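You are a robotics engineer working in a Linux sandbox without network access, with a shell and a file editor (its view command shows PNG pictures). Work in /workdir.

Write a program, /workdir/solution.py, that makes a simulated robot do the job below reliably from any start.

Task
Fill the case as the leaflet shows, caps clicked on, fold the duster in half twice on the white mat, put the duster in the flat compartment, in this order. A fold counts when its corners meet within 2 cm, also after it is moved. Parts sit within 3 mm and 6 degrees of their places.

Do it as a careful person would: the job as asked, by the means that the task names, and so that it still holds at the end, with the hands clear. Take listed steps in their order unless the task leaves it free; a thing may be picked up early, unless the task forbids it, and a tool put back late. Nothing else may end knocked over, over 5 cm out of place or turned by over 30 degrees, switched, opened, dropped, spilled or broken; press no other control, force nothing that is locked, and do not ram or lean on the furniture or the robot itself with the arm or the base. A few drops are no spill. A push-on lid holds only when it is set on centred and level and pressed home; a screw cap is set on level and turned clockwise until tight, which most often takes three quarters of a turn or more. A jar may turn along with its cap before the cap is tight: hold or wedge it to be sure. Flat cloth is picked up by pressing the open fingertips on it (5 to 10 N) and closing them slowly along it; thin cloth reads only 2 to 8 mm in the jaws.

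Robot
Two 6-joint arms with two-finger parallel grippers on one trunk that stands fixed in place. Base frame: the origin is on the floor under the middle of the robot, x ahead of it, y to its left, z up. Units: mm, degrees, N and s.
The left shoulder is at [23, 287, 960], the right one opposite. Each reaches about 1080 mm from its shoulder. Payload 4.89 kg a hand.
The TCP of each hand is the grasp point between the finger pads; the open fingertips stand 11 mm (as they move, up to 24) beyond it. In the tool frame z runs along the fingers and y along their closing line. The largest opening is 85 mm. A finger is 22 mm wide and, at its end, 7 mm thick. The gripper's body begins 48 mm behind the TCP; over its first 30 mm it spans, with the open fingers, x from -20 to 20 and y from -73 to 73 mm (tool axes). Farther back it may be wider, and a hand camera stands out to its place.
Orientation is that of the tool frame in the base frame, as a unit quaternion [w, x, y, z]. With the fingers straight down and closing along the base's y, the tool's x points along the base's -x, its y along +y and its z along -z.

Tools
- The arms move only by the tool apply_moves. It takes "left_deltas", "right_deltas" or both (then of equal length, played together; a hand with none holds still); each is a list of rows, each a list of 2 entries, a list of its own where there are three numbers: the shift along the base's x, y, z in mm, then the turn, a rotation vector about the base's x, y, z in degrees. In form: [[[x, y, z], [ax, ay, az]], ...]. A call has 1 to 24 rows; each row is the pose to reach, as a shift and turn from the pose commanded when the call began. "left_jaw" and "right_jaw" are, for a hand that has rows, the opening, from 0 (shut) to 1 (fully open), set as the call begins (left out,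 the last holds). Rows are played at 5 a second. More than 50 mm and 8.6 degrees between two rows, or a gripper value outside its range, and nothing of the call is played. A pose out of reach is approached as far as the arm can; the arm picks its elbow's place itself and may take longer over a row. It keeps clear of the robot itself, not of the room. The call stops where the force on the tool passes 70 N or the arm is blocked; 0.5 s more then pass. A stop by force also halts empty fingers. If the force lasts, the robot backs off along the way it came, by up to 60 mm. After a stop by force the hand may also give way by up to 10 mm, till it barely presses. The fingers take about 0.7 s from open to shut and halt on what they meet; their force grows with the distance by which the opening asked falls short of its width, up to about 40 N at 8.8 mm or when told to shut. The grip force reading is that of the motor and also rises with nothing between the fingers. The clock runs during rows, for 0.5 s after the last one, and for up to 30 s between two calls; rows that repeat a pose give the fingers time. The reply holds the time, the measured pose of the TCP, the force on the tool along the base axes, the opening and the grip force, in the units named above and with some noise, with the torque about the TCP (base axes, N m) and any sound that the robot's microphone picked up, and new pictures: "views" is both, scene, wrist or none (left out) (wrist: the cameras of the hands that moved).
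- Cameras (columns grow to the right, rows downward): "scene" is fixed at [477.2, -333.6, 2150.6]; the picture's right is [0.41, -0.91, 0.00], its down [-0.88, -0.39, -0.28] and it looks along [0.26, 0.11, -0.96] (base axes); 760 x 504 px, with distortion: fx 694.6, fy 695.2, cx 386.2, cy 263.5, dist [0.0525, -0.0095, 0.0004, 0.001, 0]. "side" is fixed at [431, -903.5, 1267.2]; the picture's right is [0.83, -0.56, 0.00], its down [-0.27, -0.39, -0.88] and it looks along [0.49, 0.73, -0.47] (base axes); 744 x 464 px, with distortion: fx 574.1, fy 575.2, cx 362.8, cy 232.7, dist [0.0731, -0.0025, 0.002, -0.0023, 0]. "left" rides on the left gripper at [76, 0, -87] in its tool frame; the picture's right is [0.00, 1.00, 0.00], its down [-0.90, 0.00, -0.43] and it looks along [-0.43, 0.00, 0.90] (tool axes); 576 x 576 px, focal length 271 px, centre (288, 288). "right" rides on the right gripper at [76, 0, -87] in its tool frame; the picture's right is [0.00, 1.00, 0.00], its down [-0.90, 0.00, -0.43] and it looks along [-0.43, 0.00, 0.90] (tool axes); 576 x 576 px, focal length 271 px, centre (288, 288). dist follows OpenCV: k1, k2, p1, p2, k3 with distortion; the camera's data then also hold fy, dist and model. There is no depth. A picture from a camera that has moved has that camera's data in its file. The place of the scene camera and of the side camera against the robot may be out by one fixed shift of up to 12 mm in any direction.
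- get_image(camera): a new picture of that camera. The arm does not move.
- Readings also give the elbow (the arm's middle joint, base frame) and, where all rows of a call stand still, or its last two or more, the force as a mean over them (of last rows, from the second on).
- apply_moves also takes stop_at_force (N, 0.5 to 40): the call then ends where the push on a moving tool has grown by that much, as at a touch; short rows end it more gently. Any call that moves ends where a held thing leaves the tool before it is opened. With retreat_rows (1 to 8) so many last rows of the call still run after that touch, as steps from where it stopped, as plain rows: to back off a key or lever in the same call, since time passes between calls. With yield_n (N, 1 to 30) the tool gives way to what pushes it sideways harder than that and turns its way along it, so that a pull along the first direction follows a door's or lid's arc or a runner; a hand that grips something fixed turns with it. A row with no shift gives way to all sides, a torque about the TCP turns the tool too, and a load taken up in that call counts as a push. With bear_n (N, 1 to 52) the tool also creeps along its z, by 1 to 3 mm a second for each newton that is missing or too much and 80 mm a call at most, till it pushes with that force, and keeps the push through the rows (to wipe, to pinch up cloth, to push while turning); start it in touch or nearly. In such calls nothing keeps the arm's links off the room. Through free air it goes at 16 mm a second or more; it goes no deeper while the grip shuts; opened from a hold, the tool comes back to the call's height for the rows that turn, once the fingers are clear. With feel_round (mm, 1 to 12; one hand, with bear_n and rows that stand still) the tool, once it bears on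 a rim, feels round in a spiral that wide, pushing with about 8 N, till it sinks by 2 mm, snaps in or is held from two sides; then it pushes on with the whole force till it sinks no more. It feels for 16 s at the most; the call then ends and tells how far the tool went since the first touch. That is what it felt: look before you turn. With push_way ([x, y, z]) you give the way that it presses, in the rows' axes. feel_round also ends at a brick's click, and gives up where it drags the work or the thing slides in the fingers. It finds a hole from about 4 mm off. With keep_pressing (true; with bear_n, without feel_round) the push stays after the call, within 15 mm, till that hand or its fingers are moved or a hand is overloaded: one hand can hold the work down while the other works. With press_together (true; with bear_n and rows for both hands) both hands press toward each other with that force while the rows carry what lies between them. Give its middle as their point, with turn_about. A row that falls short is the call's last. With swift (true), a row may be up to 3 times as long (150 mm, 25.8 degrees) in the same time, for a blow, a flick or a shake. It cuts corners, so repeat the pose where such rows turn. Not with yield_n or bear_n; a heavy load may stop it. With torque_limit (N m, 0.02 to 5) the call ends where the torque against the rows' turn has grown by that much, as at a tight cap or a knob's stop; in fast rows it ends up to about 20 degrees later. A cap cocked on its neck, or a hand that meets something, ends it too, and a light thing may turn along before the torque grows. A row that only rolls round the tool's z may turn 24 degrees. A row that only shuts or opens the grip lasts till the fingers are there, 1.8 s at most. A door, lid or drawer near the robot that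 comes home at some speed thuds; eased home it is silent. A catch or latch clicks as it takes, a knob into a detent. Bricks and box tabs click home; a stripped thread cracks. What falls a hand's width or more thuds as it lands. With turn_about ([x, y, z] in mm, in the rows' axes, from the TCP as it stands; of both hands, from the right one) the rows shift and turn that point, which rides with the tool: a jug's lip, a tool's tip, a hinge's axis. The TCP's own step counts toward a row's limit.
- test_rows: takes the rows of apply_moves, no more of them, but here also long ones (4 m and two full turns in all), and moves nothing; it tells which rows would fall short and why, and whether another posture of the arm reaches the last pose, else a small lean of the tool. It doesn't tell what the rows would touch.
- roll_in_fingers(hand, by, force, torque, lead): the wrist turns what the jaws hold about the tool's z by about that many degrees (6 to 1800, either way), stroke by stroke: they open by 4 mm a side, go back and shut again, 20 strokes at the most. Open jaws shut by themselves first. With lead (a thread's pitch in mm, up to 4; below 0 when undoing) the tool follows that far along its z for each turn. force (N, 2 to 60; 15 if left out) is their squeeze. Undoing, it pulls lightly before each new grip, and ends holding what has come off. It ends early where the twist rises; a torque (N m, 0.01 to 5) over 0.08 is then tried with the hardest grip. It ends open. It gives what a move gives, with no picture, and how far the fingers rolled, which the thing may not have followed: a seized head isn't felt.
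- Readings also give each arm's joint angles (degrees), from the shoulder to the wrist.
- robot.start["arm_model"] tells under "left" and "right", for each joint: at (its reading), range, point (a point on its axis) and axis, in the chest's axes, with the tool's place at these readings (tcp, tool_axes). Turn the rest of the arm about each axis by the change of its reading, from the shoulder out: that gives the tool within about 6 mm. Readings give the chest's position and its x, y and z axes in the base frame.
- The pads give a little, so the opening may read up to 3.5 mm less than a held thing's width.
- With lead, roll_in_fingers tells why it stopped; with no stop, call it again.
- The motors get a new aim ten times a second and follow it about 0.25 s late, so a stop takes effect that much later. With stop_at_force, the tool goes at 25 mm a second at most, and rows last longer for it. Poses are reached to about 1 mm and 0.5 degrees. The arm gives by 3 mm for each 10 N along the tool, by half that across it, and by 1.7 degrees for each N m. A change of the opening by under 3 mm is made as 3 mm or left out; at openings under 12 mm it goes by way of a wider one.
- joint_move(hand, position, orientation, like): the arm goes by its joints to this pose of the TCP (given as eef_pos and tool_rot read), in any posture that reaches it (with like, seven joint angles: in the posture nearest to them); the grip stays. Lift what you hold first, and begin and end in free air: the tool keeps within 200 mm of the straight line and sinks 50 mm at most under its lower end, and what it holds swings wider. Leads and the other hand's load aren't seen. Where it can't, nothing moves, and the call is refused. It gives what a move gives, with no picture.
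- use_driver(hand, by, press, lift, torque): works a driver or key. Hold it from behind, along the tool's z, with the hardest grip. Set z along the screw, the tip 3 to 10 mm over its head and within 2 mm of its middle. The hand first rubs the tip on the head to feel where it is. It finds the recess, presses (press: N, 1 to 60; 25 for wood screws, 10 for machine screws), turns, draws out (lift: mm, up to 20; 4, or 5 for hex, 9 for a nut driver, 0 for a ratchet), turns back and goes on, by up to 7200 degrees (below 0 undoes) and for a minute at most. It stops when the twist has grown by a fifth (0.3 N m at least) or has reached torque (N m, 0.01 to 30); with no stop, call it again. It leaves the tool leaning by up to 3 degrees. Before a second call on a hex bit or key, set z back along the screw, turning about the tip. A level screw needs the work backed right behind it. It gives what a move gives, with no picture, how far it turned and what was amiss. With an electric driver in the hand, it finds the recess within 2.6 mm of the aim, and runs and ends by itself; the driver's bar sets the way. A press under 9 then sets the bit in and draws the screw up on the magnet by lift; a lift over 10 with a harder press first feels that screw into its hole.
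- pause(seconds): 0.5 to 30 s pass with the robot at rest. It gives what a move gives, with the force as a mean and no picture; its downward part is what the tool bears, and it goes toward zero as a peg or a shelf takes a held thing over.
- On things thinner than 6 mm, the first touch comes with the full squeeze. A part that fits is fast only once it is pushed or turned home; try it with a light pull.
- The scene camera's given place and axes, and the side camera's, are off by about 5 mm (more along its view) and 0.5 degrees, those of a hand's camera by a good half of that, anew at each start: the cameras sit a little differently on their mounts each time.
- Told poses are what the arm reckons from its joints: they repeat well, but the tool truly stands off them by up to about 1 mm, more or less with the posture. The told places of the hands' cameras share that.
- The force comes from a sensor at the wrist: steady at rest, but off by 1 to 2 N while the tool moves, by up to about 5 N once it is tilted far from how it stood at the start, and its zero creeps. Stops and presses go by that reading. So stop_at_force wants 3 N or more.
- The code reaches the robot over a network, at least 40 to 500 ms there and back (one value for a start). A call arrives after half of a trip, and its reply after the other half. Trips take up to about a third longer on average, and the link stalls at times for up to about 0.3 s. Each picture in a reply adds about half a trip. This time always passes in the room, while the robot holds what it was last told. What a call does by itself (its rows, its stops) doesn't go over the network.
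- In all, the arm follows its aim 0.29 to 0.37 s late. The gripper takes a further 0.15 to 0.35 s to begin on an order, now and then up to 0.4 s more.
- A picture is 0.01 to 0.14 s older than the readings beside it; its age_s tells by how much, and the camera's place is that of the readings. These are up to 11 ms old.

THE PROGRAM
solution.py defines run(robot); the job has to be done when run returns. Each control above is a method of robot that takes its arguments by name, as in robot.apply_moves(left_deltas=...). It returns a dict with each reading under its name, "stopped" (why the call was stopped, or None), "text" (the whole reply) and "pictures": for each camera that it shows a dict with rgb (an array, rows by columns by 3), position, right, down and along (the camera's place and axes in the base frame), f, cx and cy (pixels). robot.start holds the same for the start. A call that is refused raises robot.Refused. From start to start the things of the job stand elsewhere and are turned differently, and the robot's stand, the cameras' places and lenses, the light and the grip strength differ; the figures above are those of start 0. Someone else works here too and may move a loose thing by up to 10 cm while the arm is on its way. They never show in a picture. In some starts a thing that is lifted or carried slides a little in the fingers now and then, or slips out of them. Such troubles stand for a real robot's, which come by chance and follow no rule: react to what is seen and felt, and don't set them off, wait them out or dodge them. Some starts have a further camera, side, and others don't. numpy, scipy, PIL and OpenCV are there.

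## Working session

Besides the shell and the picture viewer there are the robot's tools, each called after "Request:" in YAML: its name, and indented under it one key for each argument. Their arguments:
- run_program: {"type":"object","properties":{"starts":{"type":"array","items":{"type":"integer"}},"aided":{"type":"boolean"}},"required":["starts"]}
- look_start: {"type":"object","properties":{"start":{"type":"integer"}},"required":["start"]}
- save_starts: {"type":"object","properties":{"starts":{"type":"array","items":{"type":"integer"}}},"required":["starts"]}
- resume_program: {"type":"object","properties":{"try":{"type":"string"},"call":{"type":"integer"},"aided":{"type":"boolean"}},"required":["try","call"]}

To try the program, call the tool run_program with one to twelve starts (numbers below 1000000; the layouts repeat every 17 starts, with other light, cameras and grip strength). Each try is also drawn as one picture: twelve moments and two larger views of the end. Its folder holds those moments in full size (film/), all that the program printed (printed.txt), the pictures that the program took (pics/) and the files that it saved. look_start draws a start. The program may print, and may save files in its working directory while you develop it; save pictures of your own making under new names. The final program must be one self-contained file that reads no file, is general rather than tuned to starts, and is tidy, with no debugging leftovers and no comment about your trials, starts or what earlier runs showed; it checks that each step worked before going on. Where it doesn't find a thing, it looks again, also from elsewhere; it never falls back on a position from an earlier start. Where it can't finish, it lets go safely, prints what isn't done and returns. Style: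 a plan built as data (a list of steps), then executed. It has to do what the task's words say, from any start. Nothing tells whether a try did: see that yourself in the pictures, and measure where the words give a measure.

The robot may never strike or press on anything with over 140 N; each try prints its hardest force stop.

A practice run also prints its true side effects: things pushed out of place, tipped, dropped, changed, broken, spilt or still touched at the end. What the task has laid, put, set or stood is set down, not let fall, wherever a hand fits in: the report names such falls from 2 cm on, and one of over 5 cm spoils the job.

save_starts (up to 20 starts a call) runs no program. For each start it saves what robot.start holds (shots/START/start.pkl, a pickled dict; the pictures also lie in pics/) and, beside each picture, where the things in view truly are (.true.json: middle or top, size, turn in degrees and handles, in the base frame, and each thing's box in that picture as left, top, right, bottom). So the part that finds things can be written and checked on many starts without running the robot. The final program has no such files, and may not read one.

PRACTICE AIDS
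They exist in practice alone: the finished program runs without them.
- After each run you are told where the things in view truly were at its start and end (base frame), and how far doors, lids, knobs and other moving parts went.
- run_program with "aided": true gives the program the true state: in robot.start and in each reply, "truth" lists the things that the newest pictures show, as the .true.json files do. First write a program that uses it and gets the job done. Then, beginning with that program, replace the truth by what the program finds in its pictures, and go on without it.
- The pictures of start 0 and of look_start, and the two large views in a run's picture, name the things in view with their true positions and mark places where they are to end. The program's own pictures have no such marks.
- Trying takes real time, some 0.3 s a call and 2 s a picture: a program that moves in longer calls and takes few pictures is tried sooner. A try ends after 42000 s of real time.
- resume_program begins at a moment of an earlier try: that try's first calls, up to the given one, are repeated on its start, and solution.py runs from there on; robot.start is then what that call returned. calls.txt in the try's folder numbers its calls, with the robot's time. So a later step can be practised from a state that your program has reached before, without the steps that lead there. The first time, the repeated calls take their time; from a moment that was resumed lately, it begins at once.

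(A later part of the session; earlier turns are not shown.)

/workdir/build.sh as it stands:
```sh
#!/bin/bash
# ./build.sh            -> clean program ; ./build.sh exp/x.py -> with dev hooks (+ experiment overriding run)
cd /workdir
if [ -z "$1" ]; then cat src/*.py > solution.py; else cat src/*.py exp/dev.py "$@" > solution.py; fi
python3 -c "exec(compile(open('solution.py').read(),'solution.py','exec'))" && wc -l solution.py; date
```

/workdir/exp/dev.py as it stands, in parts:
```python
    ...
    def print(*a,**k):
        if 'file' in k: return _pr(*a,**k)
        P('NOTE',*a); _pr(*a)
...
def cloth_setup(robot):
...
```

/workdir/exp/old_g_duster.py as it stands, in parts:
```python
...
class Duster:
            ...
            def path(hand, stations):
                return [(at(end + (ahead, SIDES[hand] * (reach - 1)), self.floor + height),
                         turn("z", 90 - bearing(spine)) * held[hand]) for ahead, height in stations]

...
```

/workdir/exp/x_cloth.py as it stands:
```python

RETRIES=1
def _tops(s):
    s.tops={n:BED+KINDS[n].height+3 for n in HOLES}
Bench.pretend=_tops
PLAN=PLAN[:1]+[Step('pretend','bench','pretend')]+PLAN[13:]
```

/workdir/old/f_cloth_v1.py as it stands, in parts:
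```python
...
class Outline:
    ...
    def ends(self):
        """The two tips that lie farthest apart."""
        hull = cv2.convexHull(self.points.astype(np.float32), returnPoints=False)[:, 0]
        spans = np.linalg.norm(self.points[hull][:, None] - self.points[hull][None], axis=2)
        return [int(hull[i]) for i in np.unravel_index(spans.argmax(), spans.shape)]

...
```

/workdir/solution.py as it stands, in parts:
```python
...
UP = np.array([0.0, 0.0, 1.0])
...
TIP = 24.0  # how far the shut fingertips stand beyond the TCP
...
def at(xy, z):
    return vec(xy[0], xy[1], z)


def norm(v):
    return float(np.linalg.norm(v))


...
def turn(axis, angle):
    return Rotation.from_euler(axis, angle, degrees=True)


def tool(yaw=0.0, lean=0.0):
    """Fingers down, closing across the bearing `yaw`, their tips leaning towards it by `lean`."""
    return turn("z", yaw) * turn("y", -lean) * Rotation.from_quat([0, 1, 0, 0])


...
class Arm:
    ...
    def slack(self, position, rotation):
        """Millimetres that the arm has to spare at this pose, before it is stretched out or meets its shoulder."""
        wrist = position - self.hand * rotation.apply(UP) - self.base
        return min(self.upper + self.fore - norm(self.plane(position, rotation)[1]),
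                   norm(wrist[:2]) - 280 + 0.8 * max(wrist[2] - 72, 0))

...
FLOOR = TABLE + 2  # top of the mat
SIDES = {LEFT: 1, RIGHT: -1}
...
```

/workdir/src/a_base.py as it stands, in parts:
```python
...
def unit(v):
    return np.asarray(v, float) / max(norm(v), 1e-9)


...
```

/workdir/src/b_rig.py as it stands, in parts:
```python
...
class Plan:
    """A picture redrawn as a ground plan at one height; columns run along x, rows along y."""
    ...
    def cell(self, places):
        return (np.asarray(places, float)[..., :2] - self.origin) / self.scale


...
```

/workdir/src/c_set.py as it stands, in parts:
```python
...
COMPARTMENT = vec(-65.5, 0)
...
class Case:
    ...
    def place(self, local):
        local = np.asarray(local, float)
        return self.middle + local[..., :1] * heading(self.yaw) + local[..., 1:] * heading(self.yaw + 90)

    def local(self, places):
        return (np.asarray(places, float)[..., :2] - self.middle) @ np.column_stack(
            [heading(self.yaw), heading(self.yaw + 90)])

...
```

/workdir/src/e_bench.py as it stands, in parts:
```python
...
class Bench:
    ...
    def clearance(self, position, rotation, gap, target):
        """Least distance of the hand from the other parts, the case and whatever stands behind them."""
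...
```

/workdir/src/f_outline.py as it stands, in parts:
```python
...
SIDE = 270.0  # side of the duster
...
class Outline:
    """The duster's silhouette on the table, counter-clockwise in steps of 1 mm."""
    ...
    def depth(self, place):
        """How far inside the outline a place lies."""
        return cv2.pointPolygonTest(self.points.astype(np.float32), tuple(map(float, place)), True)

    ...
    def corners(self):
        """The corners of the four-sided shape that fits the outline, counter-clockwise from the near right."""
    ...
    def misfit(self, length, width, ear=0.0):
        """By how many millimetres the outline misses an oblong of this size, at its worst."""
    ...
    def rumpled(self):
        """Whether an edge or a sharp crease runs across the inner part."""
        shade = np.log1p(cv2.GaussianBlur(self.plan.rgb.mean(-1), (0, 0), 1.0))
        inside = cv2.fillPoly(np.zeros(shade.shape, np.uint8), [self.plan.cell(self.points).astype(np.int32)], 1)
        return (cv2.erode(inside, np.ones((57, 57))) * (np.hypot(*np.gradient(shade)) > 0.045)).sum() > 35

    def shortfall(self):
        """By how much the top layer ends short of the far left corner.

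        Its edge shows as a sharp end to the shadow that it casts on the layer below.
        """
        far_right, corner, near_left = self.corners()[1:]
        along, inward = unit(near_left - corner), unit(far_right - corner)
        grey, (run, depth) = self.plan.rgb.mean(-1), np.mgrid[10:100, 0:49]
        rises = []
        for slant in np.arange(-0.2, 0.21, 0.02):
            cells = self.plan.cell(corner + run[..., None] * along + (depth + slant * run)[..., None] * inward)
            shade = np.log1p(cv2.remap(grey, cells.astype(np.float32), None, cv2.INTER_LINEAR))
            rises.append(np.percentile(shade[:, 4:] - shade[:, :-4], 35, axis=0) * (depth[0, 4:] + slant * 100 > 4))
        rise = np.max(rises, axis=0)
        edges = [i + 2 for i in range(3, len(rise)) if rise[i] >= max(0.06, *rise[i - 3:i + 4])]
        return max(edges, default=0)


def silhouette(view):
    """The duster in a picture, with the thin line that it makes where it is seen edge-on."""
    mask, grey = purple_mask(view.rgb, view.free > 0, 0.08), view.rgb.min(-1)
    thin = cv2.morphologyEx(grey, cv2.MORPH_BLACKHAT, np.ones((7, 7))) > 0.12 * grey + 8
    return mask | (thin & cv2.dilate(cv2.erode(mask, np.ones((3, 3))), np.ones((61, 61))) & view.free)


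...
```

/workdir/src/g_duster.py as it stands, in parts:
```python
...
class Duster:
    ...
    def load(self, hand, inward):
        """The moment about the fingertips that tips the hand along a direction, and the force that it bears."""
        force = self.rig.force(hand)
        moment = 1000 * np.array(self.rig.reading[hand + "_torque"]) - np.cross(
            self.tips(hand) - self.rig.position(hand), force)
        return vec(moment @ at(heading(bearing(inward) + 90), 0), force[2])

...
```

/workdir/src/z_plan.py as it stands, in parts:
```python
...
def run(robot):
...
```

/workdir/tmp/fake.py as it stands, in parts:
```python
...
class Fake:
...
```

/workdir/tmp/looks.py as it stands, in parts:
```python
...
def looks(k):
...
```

View /workdir/tmp/m.png

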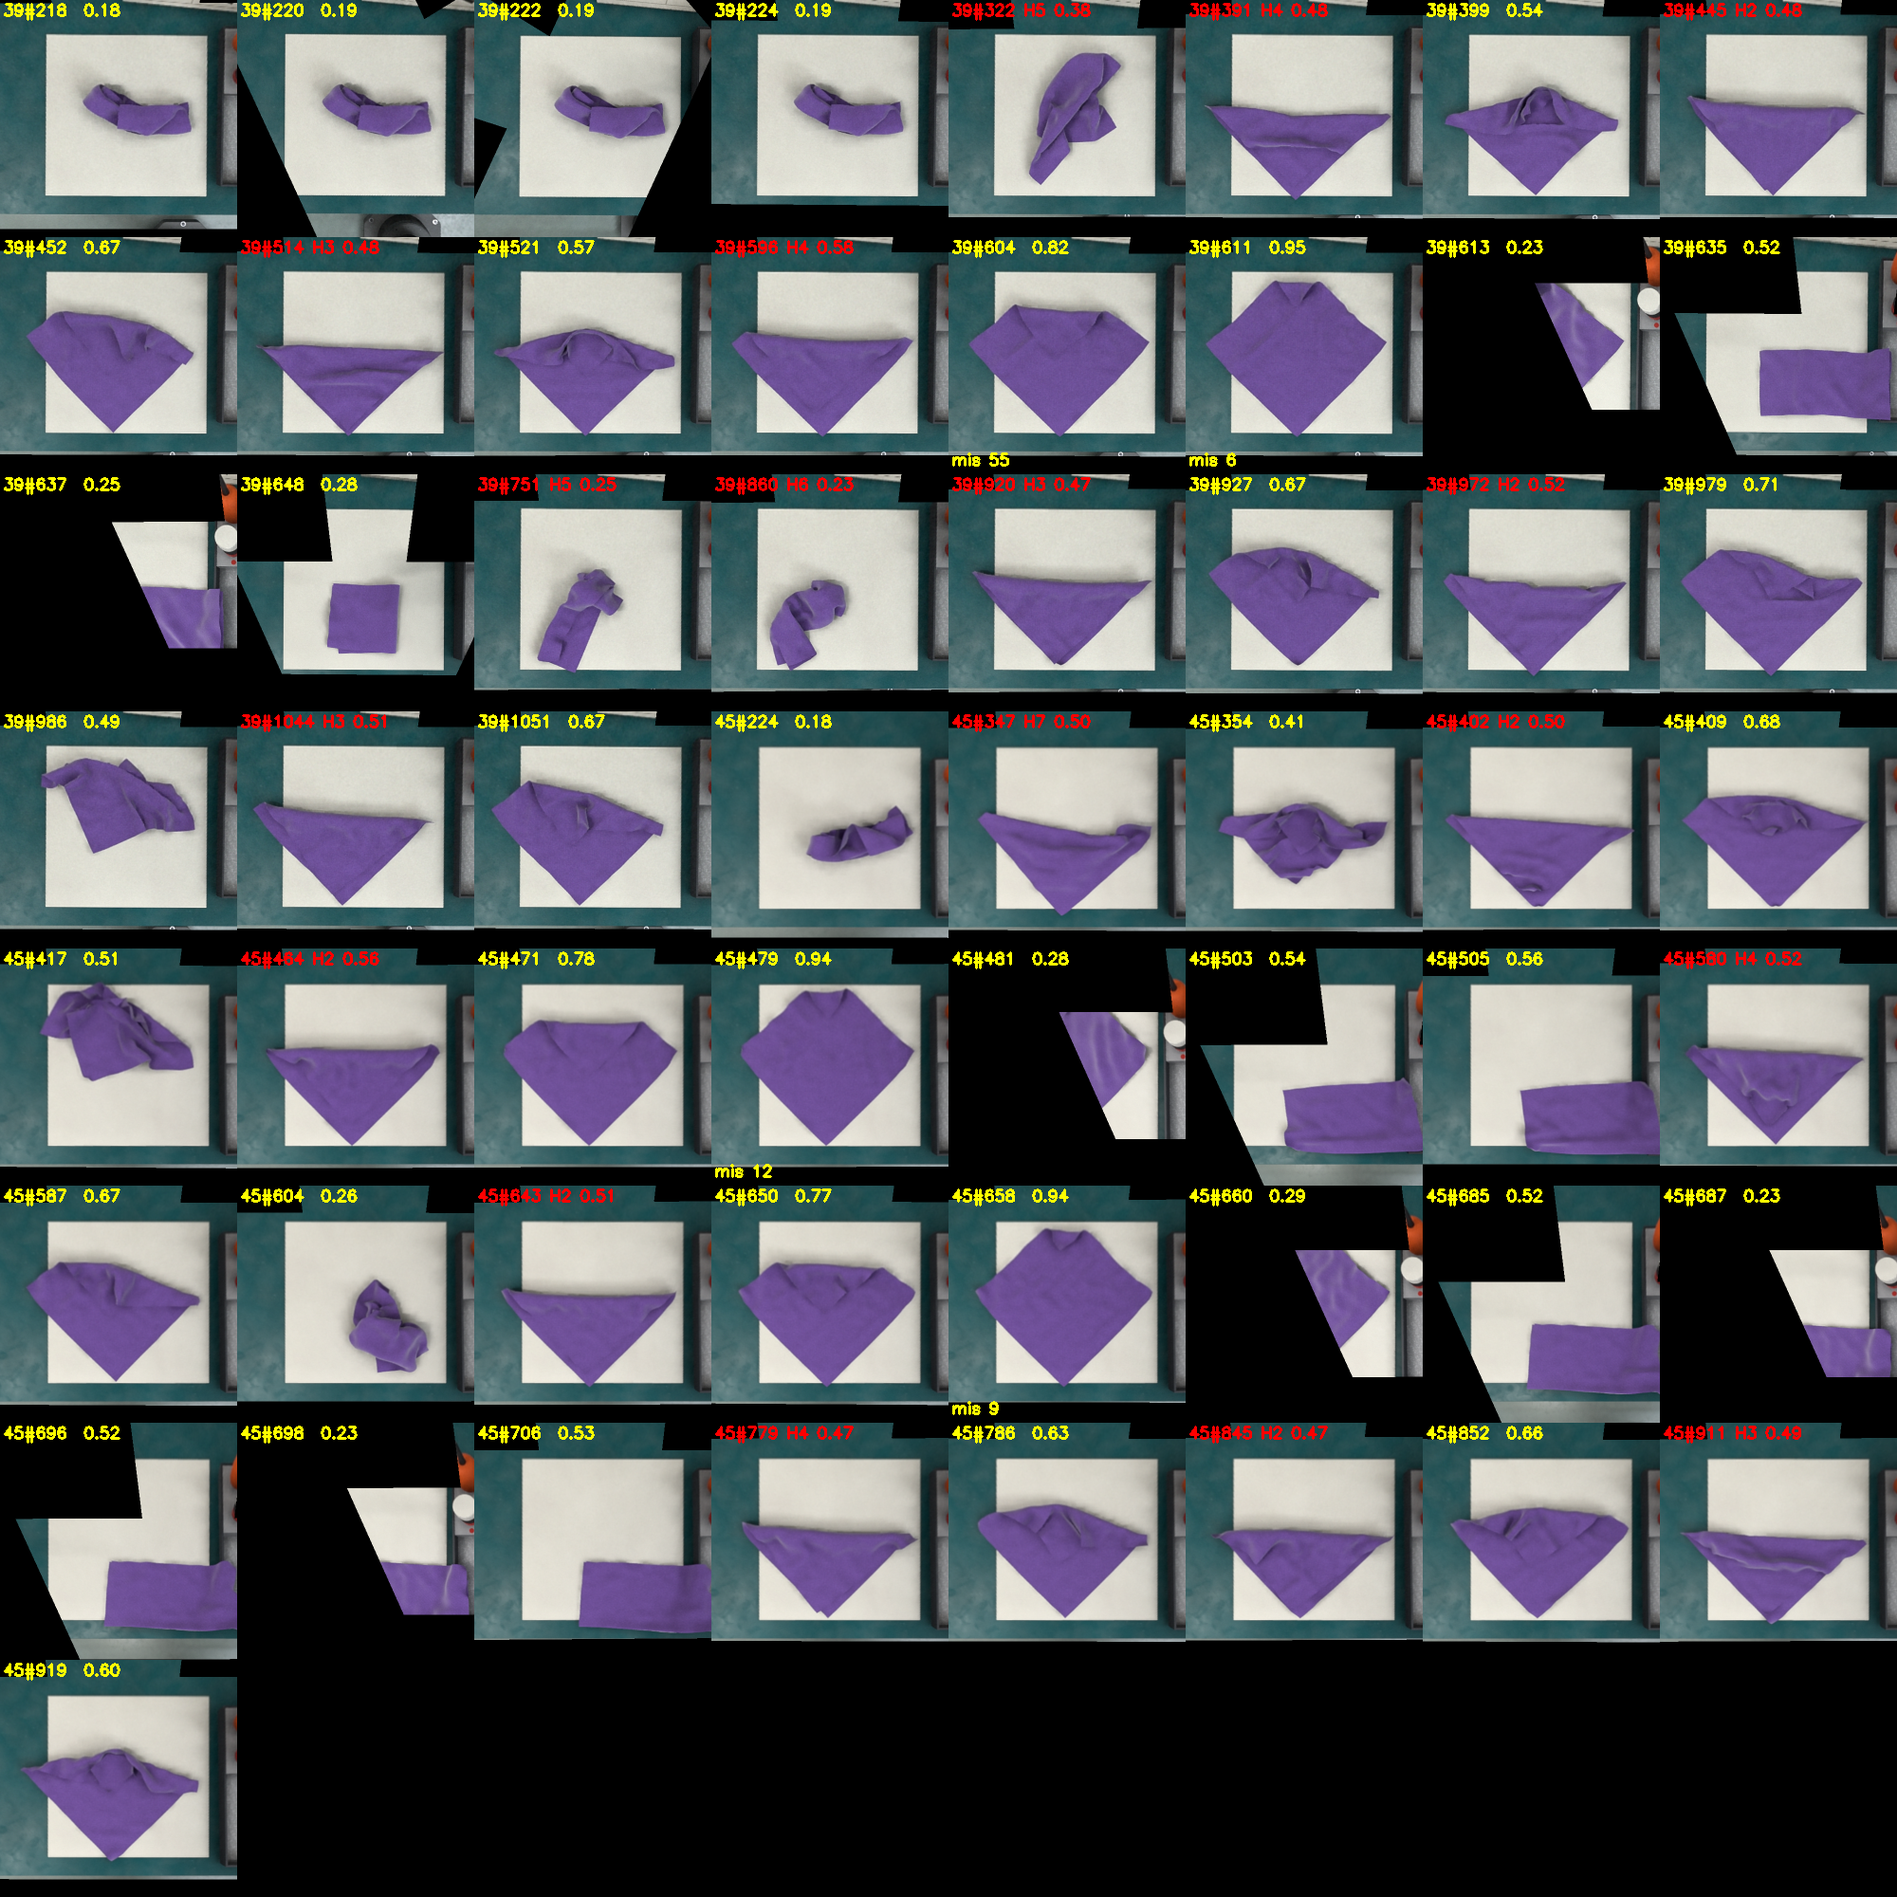

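```bash
cd /workdir; cat tmp/fake.py | head -50; grep -n "def hand_shape" -A22 src/e_bench.py; grep -n "def columns" -A14 src/e_bench.py
cat > tmp/tip.py <<'E'
import sys; sys.path.insert(0,'/workdir/tmp')
from fake import *
os.makedirs('/tmp/fk',exist_ok=True); os.chdir('/tmp/fk')
G={}; exec(compile(open('/workdir/solution.py').read(),'solution.py','exec'),G); globals().update({k:v for k,v in G.items() if k[0]!='_'})
for k in range(17):
    R=Fake(k); rig,b,d=cloth_setup(R); out=[]
    for hand,side in SIDES.items():
      for ahead,h in ((0,18),(40,16)):
        point=at(d.mat+(ahead,32+side*172),FLOOR+h)
        for pitch in range(36,-30,-3):
            r=turn('y',pitch)*tool(-90*side,10); pose=point-r.apply(UP)*TIP,r
            s,c=rig.arms[hand].slack(*pose),b.clearance(*pose,24,d.mat+(190,0))
            if s>30 and c>12: break
        out.append('%s%d: p%d s%d c%d'%(hand[0],ahead,pitch,s,c))
    print(k,d.mat,(b.case.middle-d.mat).round(),round(b.case.yaw),' | '.join(out))
E
./build.sh exp/x_cloth.py; python3 tmp/tip.py; ./build.sh
```

```text
# kinematic stand-in for the robot: checks row limits and catches crashes before a real try
import pickle, json, sys, os, numpy as np
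from scipy.spatial.transform import Rotation as Ro
class Fake:
    class Refused(Exception): pass
    def __init__(s,i):
        s.start=pickle.load(open(f'/workdir/shots/{i}/start.pkl','rb')); s.r=dict(s.start)
        s.start['truth']=json.load(open(f'/workdir/shots/{i}/pics/000_scene.true.json'))['things']
    def apply_moves(s,**a):
        r=dict(s.r); r['text']=''; r['stopped']=None
        for h in('left','right'):
            if h+'_deltas' not in a: continue
            D=np.array(a[h+'_deltas']); assert len(D)<=24
            Z=np.concatenate([np.zeros((1,2,3)),D]); k=3 if a.get('swift') else 1
            assert np.linalg.norm(np.diff(Z[:,0],axis=0),axis=1).max()<=50*k
            R=Ro.from_rotvec(Z[:,1],degrees=True); assert np.degrees((R[1:]*R[:-1].inv()).magnitude()).max()<=8.6*k
            r[h+'_eef_pos']=(np.array(r[h+'_eef_pos'])+D[-1,0]).round(1); q=r[h+'_tool_rot']; q=(R[-1]*Ro.from_quat([*q[1:],q[0]])).as_quat(); r[h+'_tool_rot']=[q[3],*q[:3]]
            if h+'_jaw' in a: r[h+'_finger_gap']=max(1.6,85*a[h+'_jaw'])
            r['t']+=len(D)/5/(1+('left_deltas' in a and 'right_deltas' in a))
        r['t']+=.8; s.r=r; return r
    def get_image(s,camera):
        r=dict(s.r); r['pictures']={camera:s.start['pictures']['scene']}; return r
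    def pause(s,seconds): return s.r
if __name__=='__main__':
    os.makedirs('/tmp/fk',exist_ok=True); os.chdir('/tmp/fk'); os.system('rm -f /tmp/fk/*')
    G={}; exec(compile(open('/workdir/solution.py').read(),'solution.py','exec'),G)
    for i in sys.argv[1:]: G['run'](Fake(int(i)))
20:def hand_shape(gap):
21-    """The hand as balls (x, y, z, radius) in the tool frame."""
22-    half, tip = gap / 2, fingertips(gap)
23-    finger = [(8, half + 3.5, tip - 3, 3.5), (8, half + 4, tip - 13, 4), (8, half + 5, tip - 24, 5),
24-              (7, half + 7, tip - 35, 7), (8, half + 16, tip - 47, 8), (8, half + 25, tip - 51, 8),
25-              (8, 58, -68, 10), (10, 12, -58, 10)]
26-    balls = [(x * i, y * side, z, r) for x, y, z, r in finger for i in (-1, 0, 1) for side in (-1, 1)]
27-    balls += [(0, 0, z, 42) for z in (-110, -150, -190)] + [(81, 0, -98, 27), (55, 0, -115, 22)]
28-    return np.array(balls, float)
29-
30-
31-def waist_pose(name, ground, yaw, lean, roll=0.0):
32-    """Tool pose that holds a part by its waist, which lies above a point and along `yaw`; None if no finger fits."""
33-    radius, rotation = KINDS[name].radius, turn("z", yaw) * turn("x", roll) * tool(0, lean)
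34-    along = rotation.apply(UP)
35-    depth = (radius - 2 - vec(11, radius + 14) @ np.sin(np.radians(np.abs([lean, roll])))) / -along[2]
36-    position = ground + UP * radius + along * (min(depth, 10) - fingertips(2 * radius))
37-    return (position, rotation) if depth > 2 else None
38-
39-
40-class Bench:
41-    """Moves the parts from the table into the case, with the right hand."""
42-
166:    def columns(self, skip):
167-        """Everything that stands, but for the thing at `skip`, as rows of (x, y, radius, top)."""
168-        things = [(name, place, TABLE + KINDS[name].height) for name, place in self.loose]
169-        things += [(name, self.case.place(HOLES[name]), top) for name, top in self.tops.items()]
170-        rows = [(0, 0, 0, 0)]
171-        for name, place, top in things:
172-            if norm(place - skip) > 12:
173-                rows += [(*place, 22.5, top - 34), (*place, 5, top)] if name == "blower" else \
174-                    [(*place, KINDS[name].radius + 2, top)]
175-        return np.array(rows, float)
176-
177-    def clearance(self, position, rotation, gap, target):
178-        """Least distance of the hand from the other parts, the case and whatever stands behind them."""
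179-        shape = hand_shape(gap)
180-        balls = position + rotation.apply(shape[:, :3])
1983 solution.py
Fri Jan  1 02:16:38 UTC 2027
0 [840. 150.] [  42. -319.] -6 l0: p21 s41 c158 | l40: p15 s31 c128 | r0: p6 s30 c59 | r40: p-3 s32 c51
1 [690. 300.] [ -11. -310.] 2 l0: p36 s109 c124 | l40: p36 s69 c84 | r0: p18 s33 c23 | r40: p9 s35 c25
2 [740. 250.] [  24. -296.] -3 l0: p36 s66 c124 | l40: p33 s40 c95 | r0: p15 s32 c38 | r40: p6 s34 c28
3 [440.  50.] [  -1. -305.] -1 l0: p36 s267 c124 | l40: p36 s306 c84 | r0: p30 s304 c14 | r40: p21 s307 c16
4 [690. 300.] [  -7. -294.] -1 l0: p36 s109 c124 | l40: p36 s69 c84 | r0: p18 s33 c23 | r40: p9 s35 c25
5 [690. 300.] [  16. -292.] -1 l0: p36 s109 c124 | l40: p36 s70 c84 | r0: p18 s33 c29 | r40: p9 s35 c25
6 [540. 150.] [  34. -301.] 0 l0: p36 s271 c124 | l40: p36 s231 c84 | r0: p33 s182 c15 | r40: p30 s160 c12
7 [690. 300.] [  19. -302.] -3 l0: p36 s109 c124 | l40: p36 s69 c84 | r0: p18 s33 c31 | r40: p9 s35 c26
8 [790. 300.] [ -12. -308.] -8 l0: p30 s37 c145 | l40: p21 s41 c118 | r0: p-3 s31 c43 | r40: p-12 s30 c28
9 [740. 200.] [  38. -307.] 0 l0: p36 s69 c124 | l40: p33 s43 c95 | r0: p21 s32 c36 | r40: p12 s35 c27
10 [740. 150.] [  45. -312.] 0 l0: p36 s70 c124 | l40: p33 s43 c95 | r0: p24 s42 c36 | r40: p18 s32 c23
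11 [790. 300.] [ -20. -291.] 1 l0: p30 s37 c145 | l40: p21 s41 c118 | r0: p-3 s31 c34 | r40: p-12 s30 c24
12 [740. 200.] [  22. -302.] 5 l0: p36 s69 c124 | l40: p33 s43 c95 | r0: p21 s32 c25 | r40: p12 s35 c24
13 [690. 300.] [   2. -305.] -7 l0: p36 s109 c124 | l40: p36 s69 c84 | r0: p18 s33 c26 | r40: p9 s35 c25
14 [790. 300.] [ -20. -298.] -3 l0: p30 s37 c145 | l40: p21 s41 c118 | r0: p-3 s31 c35 | r40: p-12 s30 c25
15 [790. 200.] [ -15. -300.] -2 l0: p33 s33 c136 | l40: p24 s36 c113 | r0: p9 s39 c28 | r40: p0 s41 c27
16 [690. 200.] [ -12. -305.] 1 l0: p36 s119 c124 | l40: p36 s79 c84 | r0: p30 s39 c14 | r40: p15 s67 c14
1839 solution.py
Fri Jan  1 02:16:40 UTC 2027
```

```bash
cd /workdir; cp src/g_duster.py exp/old9_g_duster.py; cp src/f_outline.py exp/old9_f_outline.py
cat > tmp/q.py <<'E'
import sys,glob,pickle,os,itertools
exec(open('/workdir/solution.py').read())
class PP(Plan):
    def __init__(s,d): s._rgb=d['rgb'].astype(np.float32); s.seen=d['seen']; s.origin=d['origin']; s.scale=d['scale']
    rgb=property(lambda s:s._rgb)
def quarters():
    out=[]
    for f in sorted(glob.glob('/workdir/runs/0[56]*/o*.pkl')):
        if int(f.split('/')[3][:3])<53: continue
        d=pickle.load(open(f,'rb'))
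        try: o=Outline(PP(d))
        except Trouble: continue
        if 0.2<o.cover<0.33 and o.whole and o.misfit(SIDE/2,SIDE/2)<20: out.append((f.split('/')[3].replace('start','')+'/'+os.path.basename(f)[1:4],o,d['true']))
    return out
if __name__=='__main__':
    Q=quarters(); pickle.dump([(n,dict(rgb=o.plan._rgb.astype(np.uint8),seen=o.plan.seen,origin=o.plan.origin,scale=o.plan.scale),t) for n,o,t in Q],open('/workdir/tmp/q.pkl','wb'))
    for n,o,C in Q:
        s=''
        if C is not None:
            s='D%d '%max(norm(a-b) for a,b in itertools.combinations(C,2))+str((C-at(o.corners()[2],742)).round().astype(int).tolist()).replace(' ','')
        print(n,'mis %.1f short %d rump %d'%(o.misfit(SIDE/2,SIDE/2),o.shortfall(),o.rumpled()),s)
E
time python3 tmp/q.py; cat tmp/zm2.py
```

```text
054_0/029 mis 4.8 short 9 rump 0 D19 [[-2,-4,3],[-1,-16,2],[5,2,3],[2,-5,1]]
055_0/022 mis 6.2 short 0 rump 0 D9 [[3,-2,3],[4,-4,3],[4,4,3],[2,-5,1]]
055_0/047 mis 4.6 short 5 rump 0 D16 [[3,-8,5],[1,-12,5],[0,4,8],[-3,2,4]]
056_8/359 mis 4.5 short 13 rump 0 D27 [[3,-8,2],[-2,5,5],[-13,0,21],[1,-12,1]]
056_8/376 mis 2.8 short 0 rump 0 D15 [[3,-4,5],[2,1,8],[-2,-2,19],[0,-5,4]]
057_17/116 mis 7.2 short 0 rump 0 D15 [[4,5,3],[-2,-9,4],[1,-2,5],[3,2,1]]
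057_17/133 mis 5.4 short 17 rump 0 D24 [[2,3,5],[2,-21,5],[3,-17,6],[-1,3,4]]
057_20/127 mis 4.3 short 0 rump 0 D13 [[1,-1,3],[4,-8,3],[-3,4,2],[-4,-1,1]]
057_20/145 mis 6.3 short 19 rump 0 D20 [[2,-18,6],[2,-19,5],[1,1,5],[0,1,4]]
057_28/129 mis 3.9 short 5 rump 0 D9 [[3,2,2],[2,-6,2],[2,-5,3],[2,3,1]]
057_28/147 mis 11.3 short 22 rump 0 D25 [[-2,1,5],[4,-24,5],[4,-24,6],[-1,1,4]]
058_17/117 mis 5.9 short 0 rump 0 D10 [[1,-3,2],[4,0,3],[1,4,2],[-3,-6,1]]
058_17/135 mis 5.1 short 0 rump 0 D7 [[4,0,5],[6,2,6],[5,2,6],[0,-1,4]]
058_22/117 mis 2.6 short 0 rump 0 D4 [[2,0,1],[1,2,2],[0,1,3],[-2,-1,1]]
058_22/134 mis 3.1 short 0 rump 0 D4 [[1,-1,4],[1,1,5],[1,0,6],[-2,-2,4]]
058_26/145 mis 6.1 short 0 rump 0 D19 [[-2,-12,2],[3,3,1],[-1,2,2],[-4,-15,1]]
058_26/162 mis 9.5 short 0 rump 0 D11 [[-7,-4,4],[1,0,4],[-1,0,5],[-10,-1,4]]
058_32/117 mis 8.4 short 0 rump 0 D21 [[-2,-16,2],[3,0,1],[0,3,1],[-5,-18,1]]
058_32/134 mis 8.1 short 0 rump 0 D10 [[-6,-5,4],[1,1,4],[1,0,5],[-8,-4,4]]
059_18/285 mis 11.3 short 0 rump 0 D21 [[-17,4,9],[-8,-4,1],[-9,-2,1],[2,-3,1]]
059_18/303 mis 8.0 short 0 rump 0 D14 [[-12,1,14],[-8,-1,4],[-9,-1,5],[0,-1,6]]
059_26/142 mis 10.4 short 0 rump 1 D145 [[2,3,6],[-21,-141,11],[2,-23,3],[2,0,1]]
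059_26/159 mis 11.2 short 0 rump 1 D145 [[-1,2,9],[-19,-142,13],[4,-24,6],[0,-1,4]]
061_26/018 mis 6.5 short 11 rump 0 D17 [[-5,-6,3],[3,1,5],[-4,5,11],[-6,-9,1]]
063_26/018 mis 4.7 short 33 rump 1 D21 [[-4,4,6],[4,-16,3],[-3,-13,12],[-4,1,1]]
063_26/025 mis 7.8 short 17 rump 0 D20 [[-3,1,5],[6,-12,2],[-2,5,11],[-3,-3,1]]
063_26/032 mis 6.2 short 7 rump 0 D24 [[-1,-5,4],[7,-18,3],[-3,3,9],[-2,-9,1]]
063_26/049 mis 5.7 short 0 rump 0 D34 [[-1,-3,9],[5,-27,6],[-11,4,8],[1,-4,4]]
064_34/638 mis 6.5 short 0 rump 0 
064_34/655 mis 5.3 short 0 rump 0 
064_37/296 mis 3.3 short 0 rump 0 
064_37/314 mis 3.7 short 0 rump 0 
064_42/278 mis 8.1 short 0 rump 0 
064_42/295 mis 10.8 short 9 rump 0 
064_46/273 mis 3.9 short 0 rump 0 
064_46/292 mis 4.0 short 0 rump 0 
import sys; sys.path.insert(0,'/workdir/tmp')
from looks import *
CASES={35:((679,-10),2.6),36:((763,-47),-3),39:((706,8),-1),41:((707,-3),-3),43:((778,-107),0),45:((770,10),1)}
ims=[]
for a in sys.argv[1:]:
    k,n=map(int,a.split('#')); v=load('/workdir/runs/068_start%d/pics/%03d_left.png'%(k,n)); mat=vec(*MATS[k]); case=Case(*CASES[k])
    o=Outline(Plan(v,case.place((-85,150)),340,FLOOR+4)); c=o.middle; H=vec(100,165) if o.cover>0.4 else vec(100,100)
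    print(a,'cover %.2f'%o.cover,case.local(o.corners()).round().tolist(),'mis %.1f'%(o.misfit(SIDE-2,SIDE/2-3) if o.cover>0.4 else o.misfit(SIDE/2,SIDE/2)),(o.shortfall(),o.rumpled()) if o.cover<0.4 else '')
    pl=Plan(v,c,vec(100,165),FLOOR+3,0.5); g=cv2.remap(v.rgb.astype(np.float32),pl.pixels.astype(np.float32),None,cv2.INTER_CUBIC)
    m=np.median(g.mean(-1)[purple_mask(pl.rgb,pl.seen,0.16)>0]); im=np.clip((g/m-0.3)*210,0,255).astype(np.uint8).transpose(1,0,2)[::-1,::-1,::-1].copy()
    cv2.putText(im,a,(5,25),0,0.8,(0,0,255),2); ims.append(im)
while len(ims)%3: ims.append(ims[0]*0)
cv2.imwrite('/workdir/tmp/m.png',np.vstack([np.hstack(ims[i:i+3]) for i in range(0,len(ims),3)]))
real	0m13.433s
user	0m10.155s
sys	0m1.744s
```

```bash
cd /workdir; cat > tmp/q2.py <<'E'
import sys; sys.path.insert(0,'/workdir/tmp')
from looks import *
import pickle
class PP(Plan):
    def __init__(s,d): s._rgb=d['rgb'].astype(np.float32); s.seen=d['seen']; s.origin=d['origin']; s.scale=d['scale']
    rgb=property(lambda s:s._rgb)
Q=pickle.load(open('/workdir/tmp/q.pkl','rb'))
Q=[q for q in Q if not q[0].startswith('068')]
CASES={35:((679,-10),2.6),36:((763,-47),-3),39:((706,8),-1),41:((707,-3),-3),43:((778,-107),0),45:((770,10),1)}
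H=[]
for k in CASES:
    case=Case(*CASES[k])
    for n,h,v,mat in looks(k):
        try: o=Outline(Plan(v,case.place((-85,150)),340,FLOOR+4))
        except Trouble: continue
        if not o.whole: continue
        if 0.2<o.cover<0.33 and o.misfit(SIDE/2,SIDE/2)<20:
            if case.local(o.middle)[1]<60: o=Outline(Plan(v,case.place(COMPARTMENT),340,FLOOR+7))
            Q.append(('068_%d/%d'%(k,n),dict(rgb=o.plan.rgb.astype(np.uint8),seen=o.plan.seen,origin=o.plan.origin,scale=1.0),None))
        elif 0.42<o.cover<0.6 and o.misfit(SIDE-2,SIDE/2-3)<25: H.append(('068_%d/%d'%(k,n),dict(rgb=o.plan.rgb.astype(np.uint8),seen=o.plan.seen,origin=o.plan.origin,scale=1.0),None))
pickle.dump(Q,open('/workdir/tmp/q.pkl','wb'))
for f in sorted(glob.glob('/workdir/runs/0[56]*/o*.pkl')):
    if int(f.split('/')[3][:3])<55: continue
    d=pickle.load(open(f,'rb'))
    try: o=Outline(PP(d))
    except Trouble: continue
    if 0.42<o.cover<0.6 and o.whole and o.misfit(SIDE-2,SIDE/2-3)<25: H.append((f.split('/')[3].replace('start','')+'/'+os.path.basename(f)[1:4],{k:d[k] for k in('rgb','seen','origin','scale')},d['true']))
pickle.dump(H,open('/workdir/tmp/h.pkl','wb'))
ims=[]
for n,d,C in Q:
    o=Outline(PP(d)); c=o.plan.cell(o.middle); g=cv2.getRectSubPix(o.plan.rgb,(170,170),tuple(map(float,c))); g=cv2.resize(g,None,fx=1.4,fy=1.4,interpolation=cv2.INTER_CUBIC)
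    m=np.median(g[70:170,70:170].mean(-1)); im=np.clip((g/m-0.35)*230,0,255).astype(np.uint8).transpose(1,0,2)[::-1,::-1,::-1].copy()
    cv2.putText(im,n+('' if C is None else ' D%d'%max(norm(a-b) for a,b in itertools.combinations(C,2))),(30,125),0,0.6,(0,255,255),2); ims.append(im)
while len(ims)%8: ims.append(ims[0]*0)
cv2.imwrite('/workdir/tmp/m.png',np.vstack([np.hstack(ims[i:i+8]) for i in range(0,len(ims),8)]))
print(len(Q),len(H))
E
time python3 tmp/q2.py
```

```text
46 39
real	0m34.645s
user	0m33.601s
sys	0m1.323s
```

View /workdir/tmp/m.png

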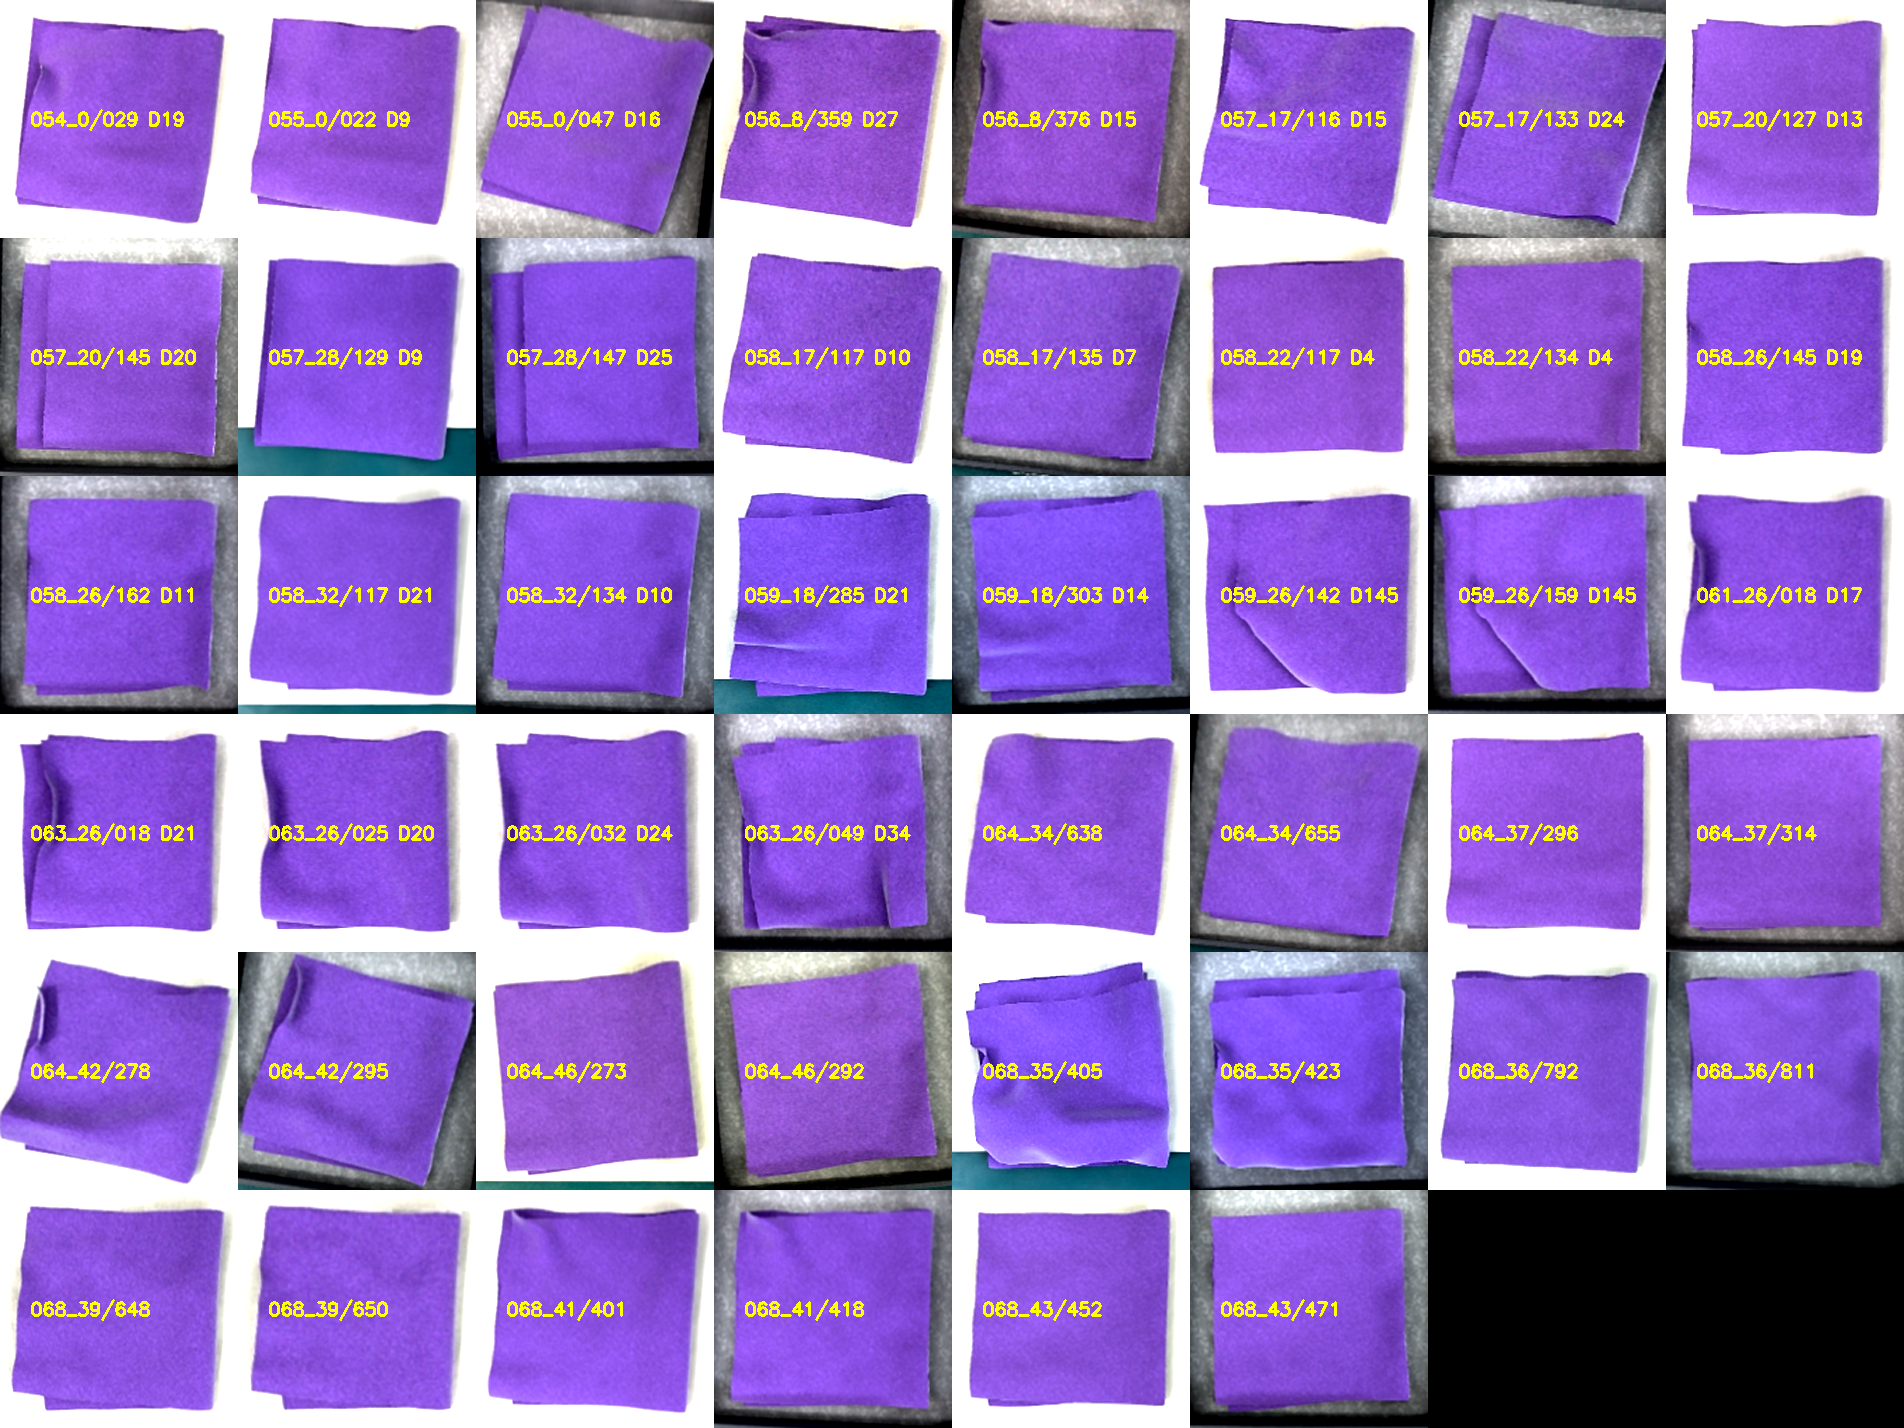

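```bash
cd /workdir; python3 - <<'E'
s=open('src/f_outline.py').read()
old=s[s.index('    def shortfall(self):'):s.index('def silhouette(view):')]
new='''    def step(self, corner, along, inward):
        """How far inside the side that runs `along` from a corner the top layer ends.

        Its edge shows as a sharp end to the shadow that it casts on the layer below.
        """
        grey, (run, depth) = self.plan.rgb.mean(-1), np.mgrid[10:100, 0:49]
        rises = []
        for slant in np.arange(-0.2, 0.21, 0.02):
            cells = self.plan.cell(corner + run[..., None] * along + (depth + slant * run)[..., None] * inward)
            shade = np.log1p(cv2.remap(grey, cells.astype(np.float32), None, cv2.INTER_LINEAR))
            rises.append(np.percentile(shade[:, 4:] - shade[:, :-4], 35, axis=0) * (depth[0, 4:] + slant * 100 > 4))
        rise = np.max(rises, axis=0)
        edges = [i + 2 for i in range(3, len(rise)) if rise[i] >= max(0.06, *rise[i - 3:i + 4])]
        return max(edges, default=0)

    def shortfall(self):
        """By how much the top layer ends short of the far left corner."""
        far_right, corner, near_left = self.corners()[1:]
        left, far = unit(near_left - corner), unit(far_right - corner)
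        return np.hypot(self.step(corner, left, far), self.step(corner, far, left))


'''
open('src/f_outline.py','w').write(s.replace(old,new))
E
./build.sh
cat > tmp/q3.py <<'E'
import sys; sys.path.insert(0,'/workdir/tmp')
from q import *
for n,d,C in pickle.load(open('/workdir/tmp/q.pkl','rb')):
    o=Outline(PP(d)); fr,c,nl=o.corners()[1:]; l,f=unit(nl-c),unit(fr-c); s=''
    if C is not None: s='D%d '%max(norm(a-b) for a,b in itertools.combinations(C,2))+str((C-at(c,742)).round().astype(int).tolist()).replace(' ','')
    Q=o.corners()
    print(n,'mis %.1f'%o.misfit(SIDE/2,SIDE/2),'left',o.step(c,l,f),'far',o.step(c,f,l),'r%d'%o.rumpled(),[round(norm(Q[i]-Q[i-1])) for i in (1,2,3,0)],[round(abs(o.depth(q))) for q in Q],s)
E
python3 tmp/q3.py
```

```text
1843 solution.py
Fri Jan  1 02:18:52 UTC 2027
054_0/029 mis 4.8 left 9 far 0 r0 [137, 137, 130, 134] [4, 3, 0, 2] D19 [[-2,-4,3],[-1,-16,2],[5,2,3],[2,-5,1]]
055_0/022 mis 6.2 left 0 far 0 r0 [138, 132, 131, 138] [3, 2, 0, 6] D9 [[3,-2,3],[4,-4,3],[4,4,3],[2,-5,1]]
055_0/047 mis 4.6 left 5 far 0 r0 [135, 135, 140, 133] [2, 1, 5, 3] D16 [[3,-8,5],[1,-12,5],[0,4,8],[-3,2,4]]
056_8/359 mis 4.5 left 13 far 7 r0 [138, 135, 132, 136] [2, 2, 5, 0] D27 [[3,-8,2],[-2,5,5],[-13,0,21],[1,-12,1]]
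056_8/376 mis 2.8 left 0 far 0 r0 [136, 136, 132, 135] [1, 2, 0, 1] D15 [[3,-4,5],[2,1,8],[-2,-2,19],[0,-5,4]]
057_17/116 mis 7.2 left 0 far 0 r0 [136, 132, 131, 137] [2, 2, 0, 7] D15 [[4,5,3],[-2,-9,4],[1,-2,5],[3,2,1]]
057_17/133 mis 5.4 left 17 far 0 r0 [134, 140, 138, 134] [1, 1, 3, 4] D24 [[2,3,5],[2,-21,5],[3,-17,6],[-1,3,4]]
057_20/127 mis 4.3 left 0 far 0 r0 [134, 132, 137, 135] [1, 0, 4, 4] D13 [[1,-1,3],[4,-8,3],[-3,4,2],[-4,-1,1]]
057_20/145 mis 6.3 left 19 far 0 r0 [135, 141, 133, 141] [0, 2, 3, 1] D20 [[2,-18,6],[2,-19,5],[1,1,5],[0,1,4]]
057_28/129 mis 3.9 left 5 far 0 r0 [137, 134, 131, 135] [2, 2, 2, 1] D9 [[3,2,2],[2,-6,2],[2,-5,3],[2,3,1]]
057_28/147 mis 11.3 left 22 far 0 r0 [136, 146, 135, 143] [1, 3, 4, 2] D25 [[-2,1,5],[4,-24,5],[4,-24,6],[-1,1,4]]
058_17/117 mis 5.9 left 0 far 0 r0 [136, 134, 133, 141] [2, 1, 2, 6] D10 [[1,-3,2],[4,0,3],[1,4,2],[-3,-6,1]]
058_17/135 mis 5.1 left 0 far 0 r0 [139, 135, 135, 136] [2, 1, 0, 5] D7 [[4,0,5],[6,2,6],[5,2,6],[0,-1,4]]
058_22/117 mis 2.6 left 0 far 0 r0 [136, 135, 133, 136] [1, 2, 2, 3] D4 [[2,0,1],[1,2,2],[0,1,3],[-2,-1,1]]
058_22/134 mis 3.1 left 0 far 0 r0 [134, 137, 135, 132] [1, 2, 2, 3] D4 [[1,-1,4],[1,1,5],[1,0,6],[-2,-2,4]]
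058_26/145 mis 6.1 left 0 far 0 r0 [136, 138, 134, 141] [2, 1, 2, 4] D19 [[-2,-12,2],[3,3,1],[-1,2,2],[-4,-15,1]]
058_26/162 mis 9.5 left 0 far 0 r0 [133, 134, 142, 132] [0, 4, 3, 9] D11 [[-7,-4,4],[1,0,4],[-1,0,5],[-10,-1,4]]
058_32/117 mis 8.4 left 0 far 0 r0 [136, 139, 133, 143] [3, 0, 3, 4] D21 [[-2,-16,2],[3,0,1],[0,3,1],[-5,-18,1]]
058_32/134 mis 8.1 left 0 far 0 r0 [136, 136, 140, 135] [0, 4, 3, 8] D10 [[-6,-5,4],[1,1,4],[1,0,5],[-8,-4,4]]
059_18/285 mis 11.3 left 0 far 18 r0 [137, 132, 142, 139] [1, 2, 6, 11] D21 [[-17,4,9],[-8,-4,1],[-9,-2,1],[2,-3,1]]
059_18/303 mis 8.0 left 0 far 12 r0 [135, 136, 143, 137] [0, 3, 4, 8] D14 [[-12,1,14],[-8,-1,4],[-9,-1,5],[0,-1,6]]
059_26/142 mis 10.4 left 0 far 0 r1 [142, 145, 129, 140] [2, 3, 1, 2] D145 [[2,3,6],[-21,-141,11],[2,-23,3],[2,0,1]]
059_26/159 mis 11.2 left 0 far 0 r1 [139, 146, 131, 142] [1, 4, 0, 2] D145 [[-1,2,9],[-19,-142,13],[4,-24,6],[0,-1,4]]
061_26/018 mis 6.5 left 11 far 0 r0 [135, 132, 136, 141] [2, 0, 1, 5] D17 [[-5,-6,3],[3,1,5],[-4,5,11],[-6,-9,1]]
063_26/018 mis 4.7 left 33 far 0 r1 [134, 137, 135, 132] [1, 0, 5, 2] D21 [[-4,4,6],[4,-16,3],[-3,-13,12],[-4,1,1]]
063_26/025 mis 7.8 left 17 far 0 r0 [138, 127, 134, 134] [1, 1, 2, 7] D20 [[-3,1,5],[6,-12,2],[-2,5,11],[-3,-3,1]]
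063_26/032 mis 6.2 left 7 far 0 r0 [139, 131, 133, 133] [1, 1, 3, 6] D24 [[-1,-5,4],[7,-18,3],[-3,3,9],[-2,-9,1]]
063_26/049 mis 5.7 left 0 far 0 r0 [136, 132, 133, 130] [3, 3, 6, 0] D34 [[-1,-3,9],[5,-27,6],[-11,4,8],[1,-4,4]]
064_34/638 mis 6.5 left 0 far 0 r0 [136, 131, 131, 139] [1, 1, 5, 6] 
064_34/655 mis 5.3 left 0 far 0 r0 [138, 134, 136, 136] [2, 1, 2, 5] 
064_37/296 mis 3.3 left 0 far 0 r0 [135, 136, 133, 138] [2, 1, 1, 3] 
064_37/314 mis 3.7 left 0 far 0 r0 [134, 137, 135, 136] [0, 2, 1, 4] 
064_42/278 mis 8.1 left 0 far 0 r0 [137, 131, 133, 143] [3, 3, 1, 4] 
064_42/295 mis 10.8 left 9 far 0 r0 [135, 134, 142, 138] [0, 3, 1, 11] 
064_46/273 mis 3.9 left 0 far 0 r0 [134, 133, 135, 136] [1, 0, 1, 4] 
064_46/292 mis 4.0 left 0 far 0 r0 [135, 135, 136, 134] [1, 2, 1, 4] 
068_35/405 mis 9.7 left 0 far 17 r0 [143, 132, 130, 137] [4, 10, 6, 7] 
068_35/423 mis 4.7 left 0 far 13 r0 [139, 135, 133, 135] [0, 3, 3, 5] 
068_36/792 mis 4.5 left 0 far 0 r0 [139, 137, 134, 139] [2, 2, 1, 3] 
068_36/811 mis 2.8 left 0 far 0 r0 [135, 136, 135, 133] [1, 3, 1, 3] 
068_39/648 mis 11.8 left 0 far 0 r0 [141, 139, 142, 143] [1, 1, 2, 12] 
068_39/650 mis 11.9 left 0 far 0 r0 [138, 137, 143, 143] [1, 0, 2, 12] 
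068_41/401 mis 5.1 left 0 far 0 r0 [140, 139, 136, 140] [1, 1, 2, 4] 
068_41/418 mis 4.7 left 0 far 0 r0 [139, 139, 138, 140] [0, 1, 3, 4] 
068_43/452 mis 7.2 left 0 far 0 r0 [136, 135, 137, 139] [0, 1, 0, 7] 
068_43/471 mis 6.4 left 0 far 0 r0 [135, 136, 139, 139] [1, 2, 1, 6] 
```

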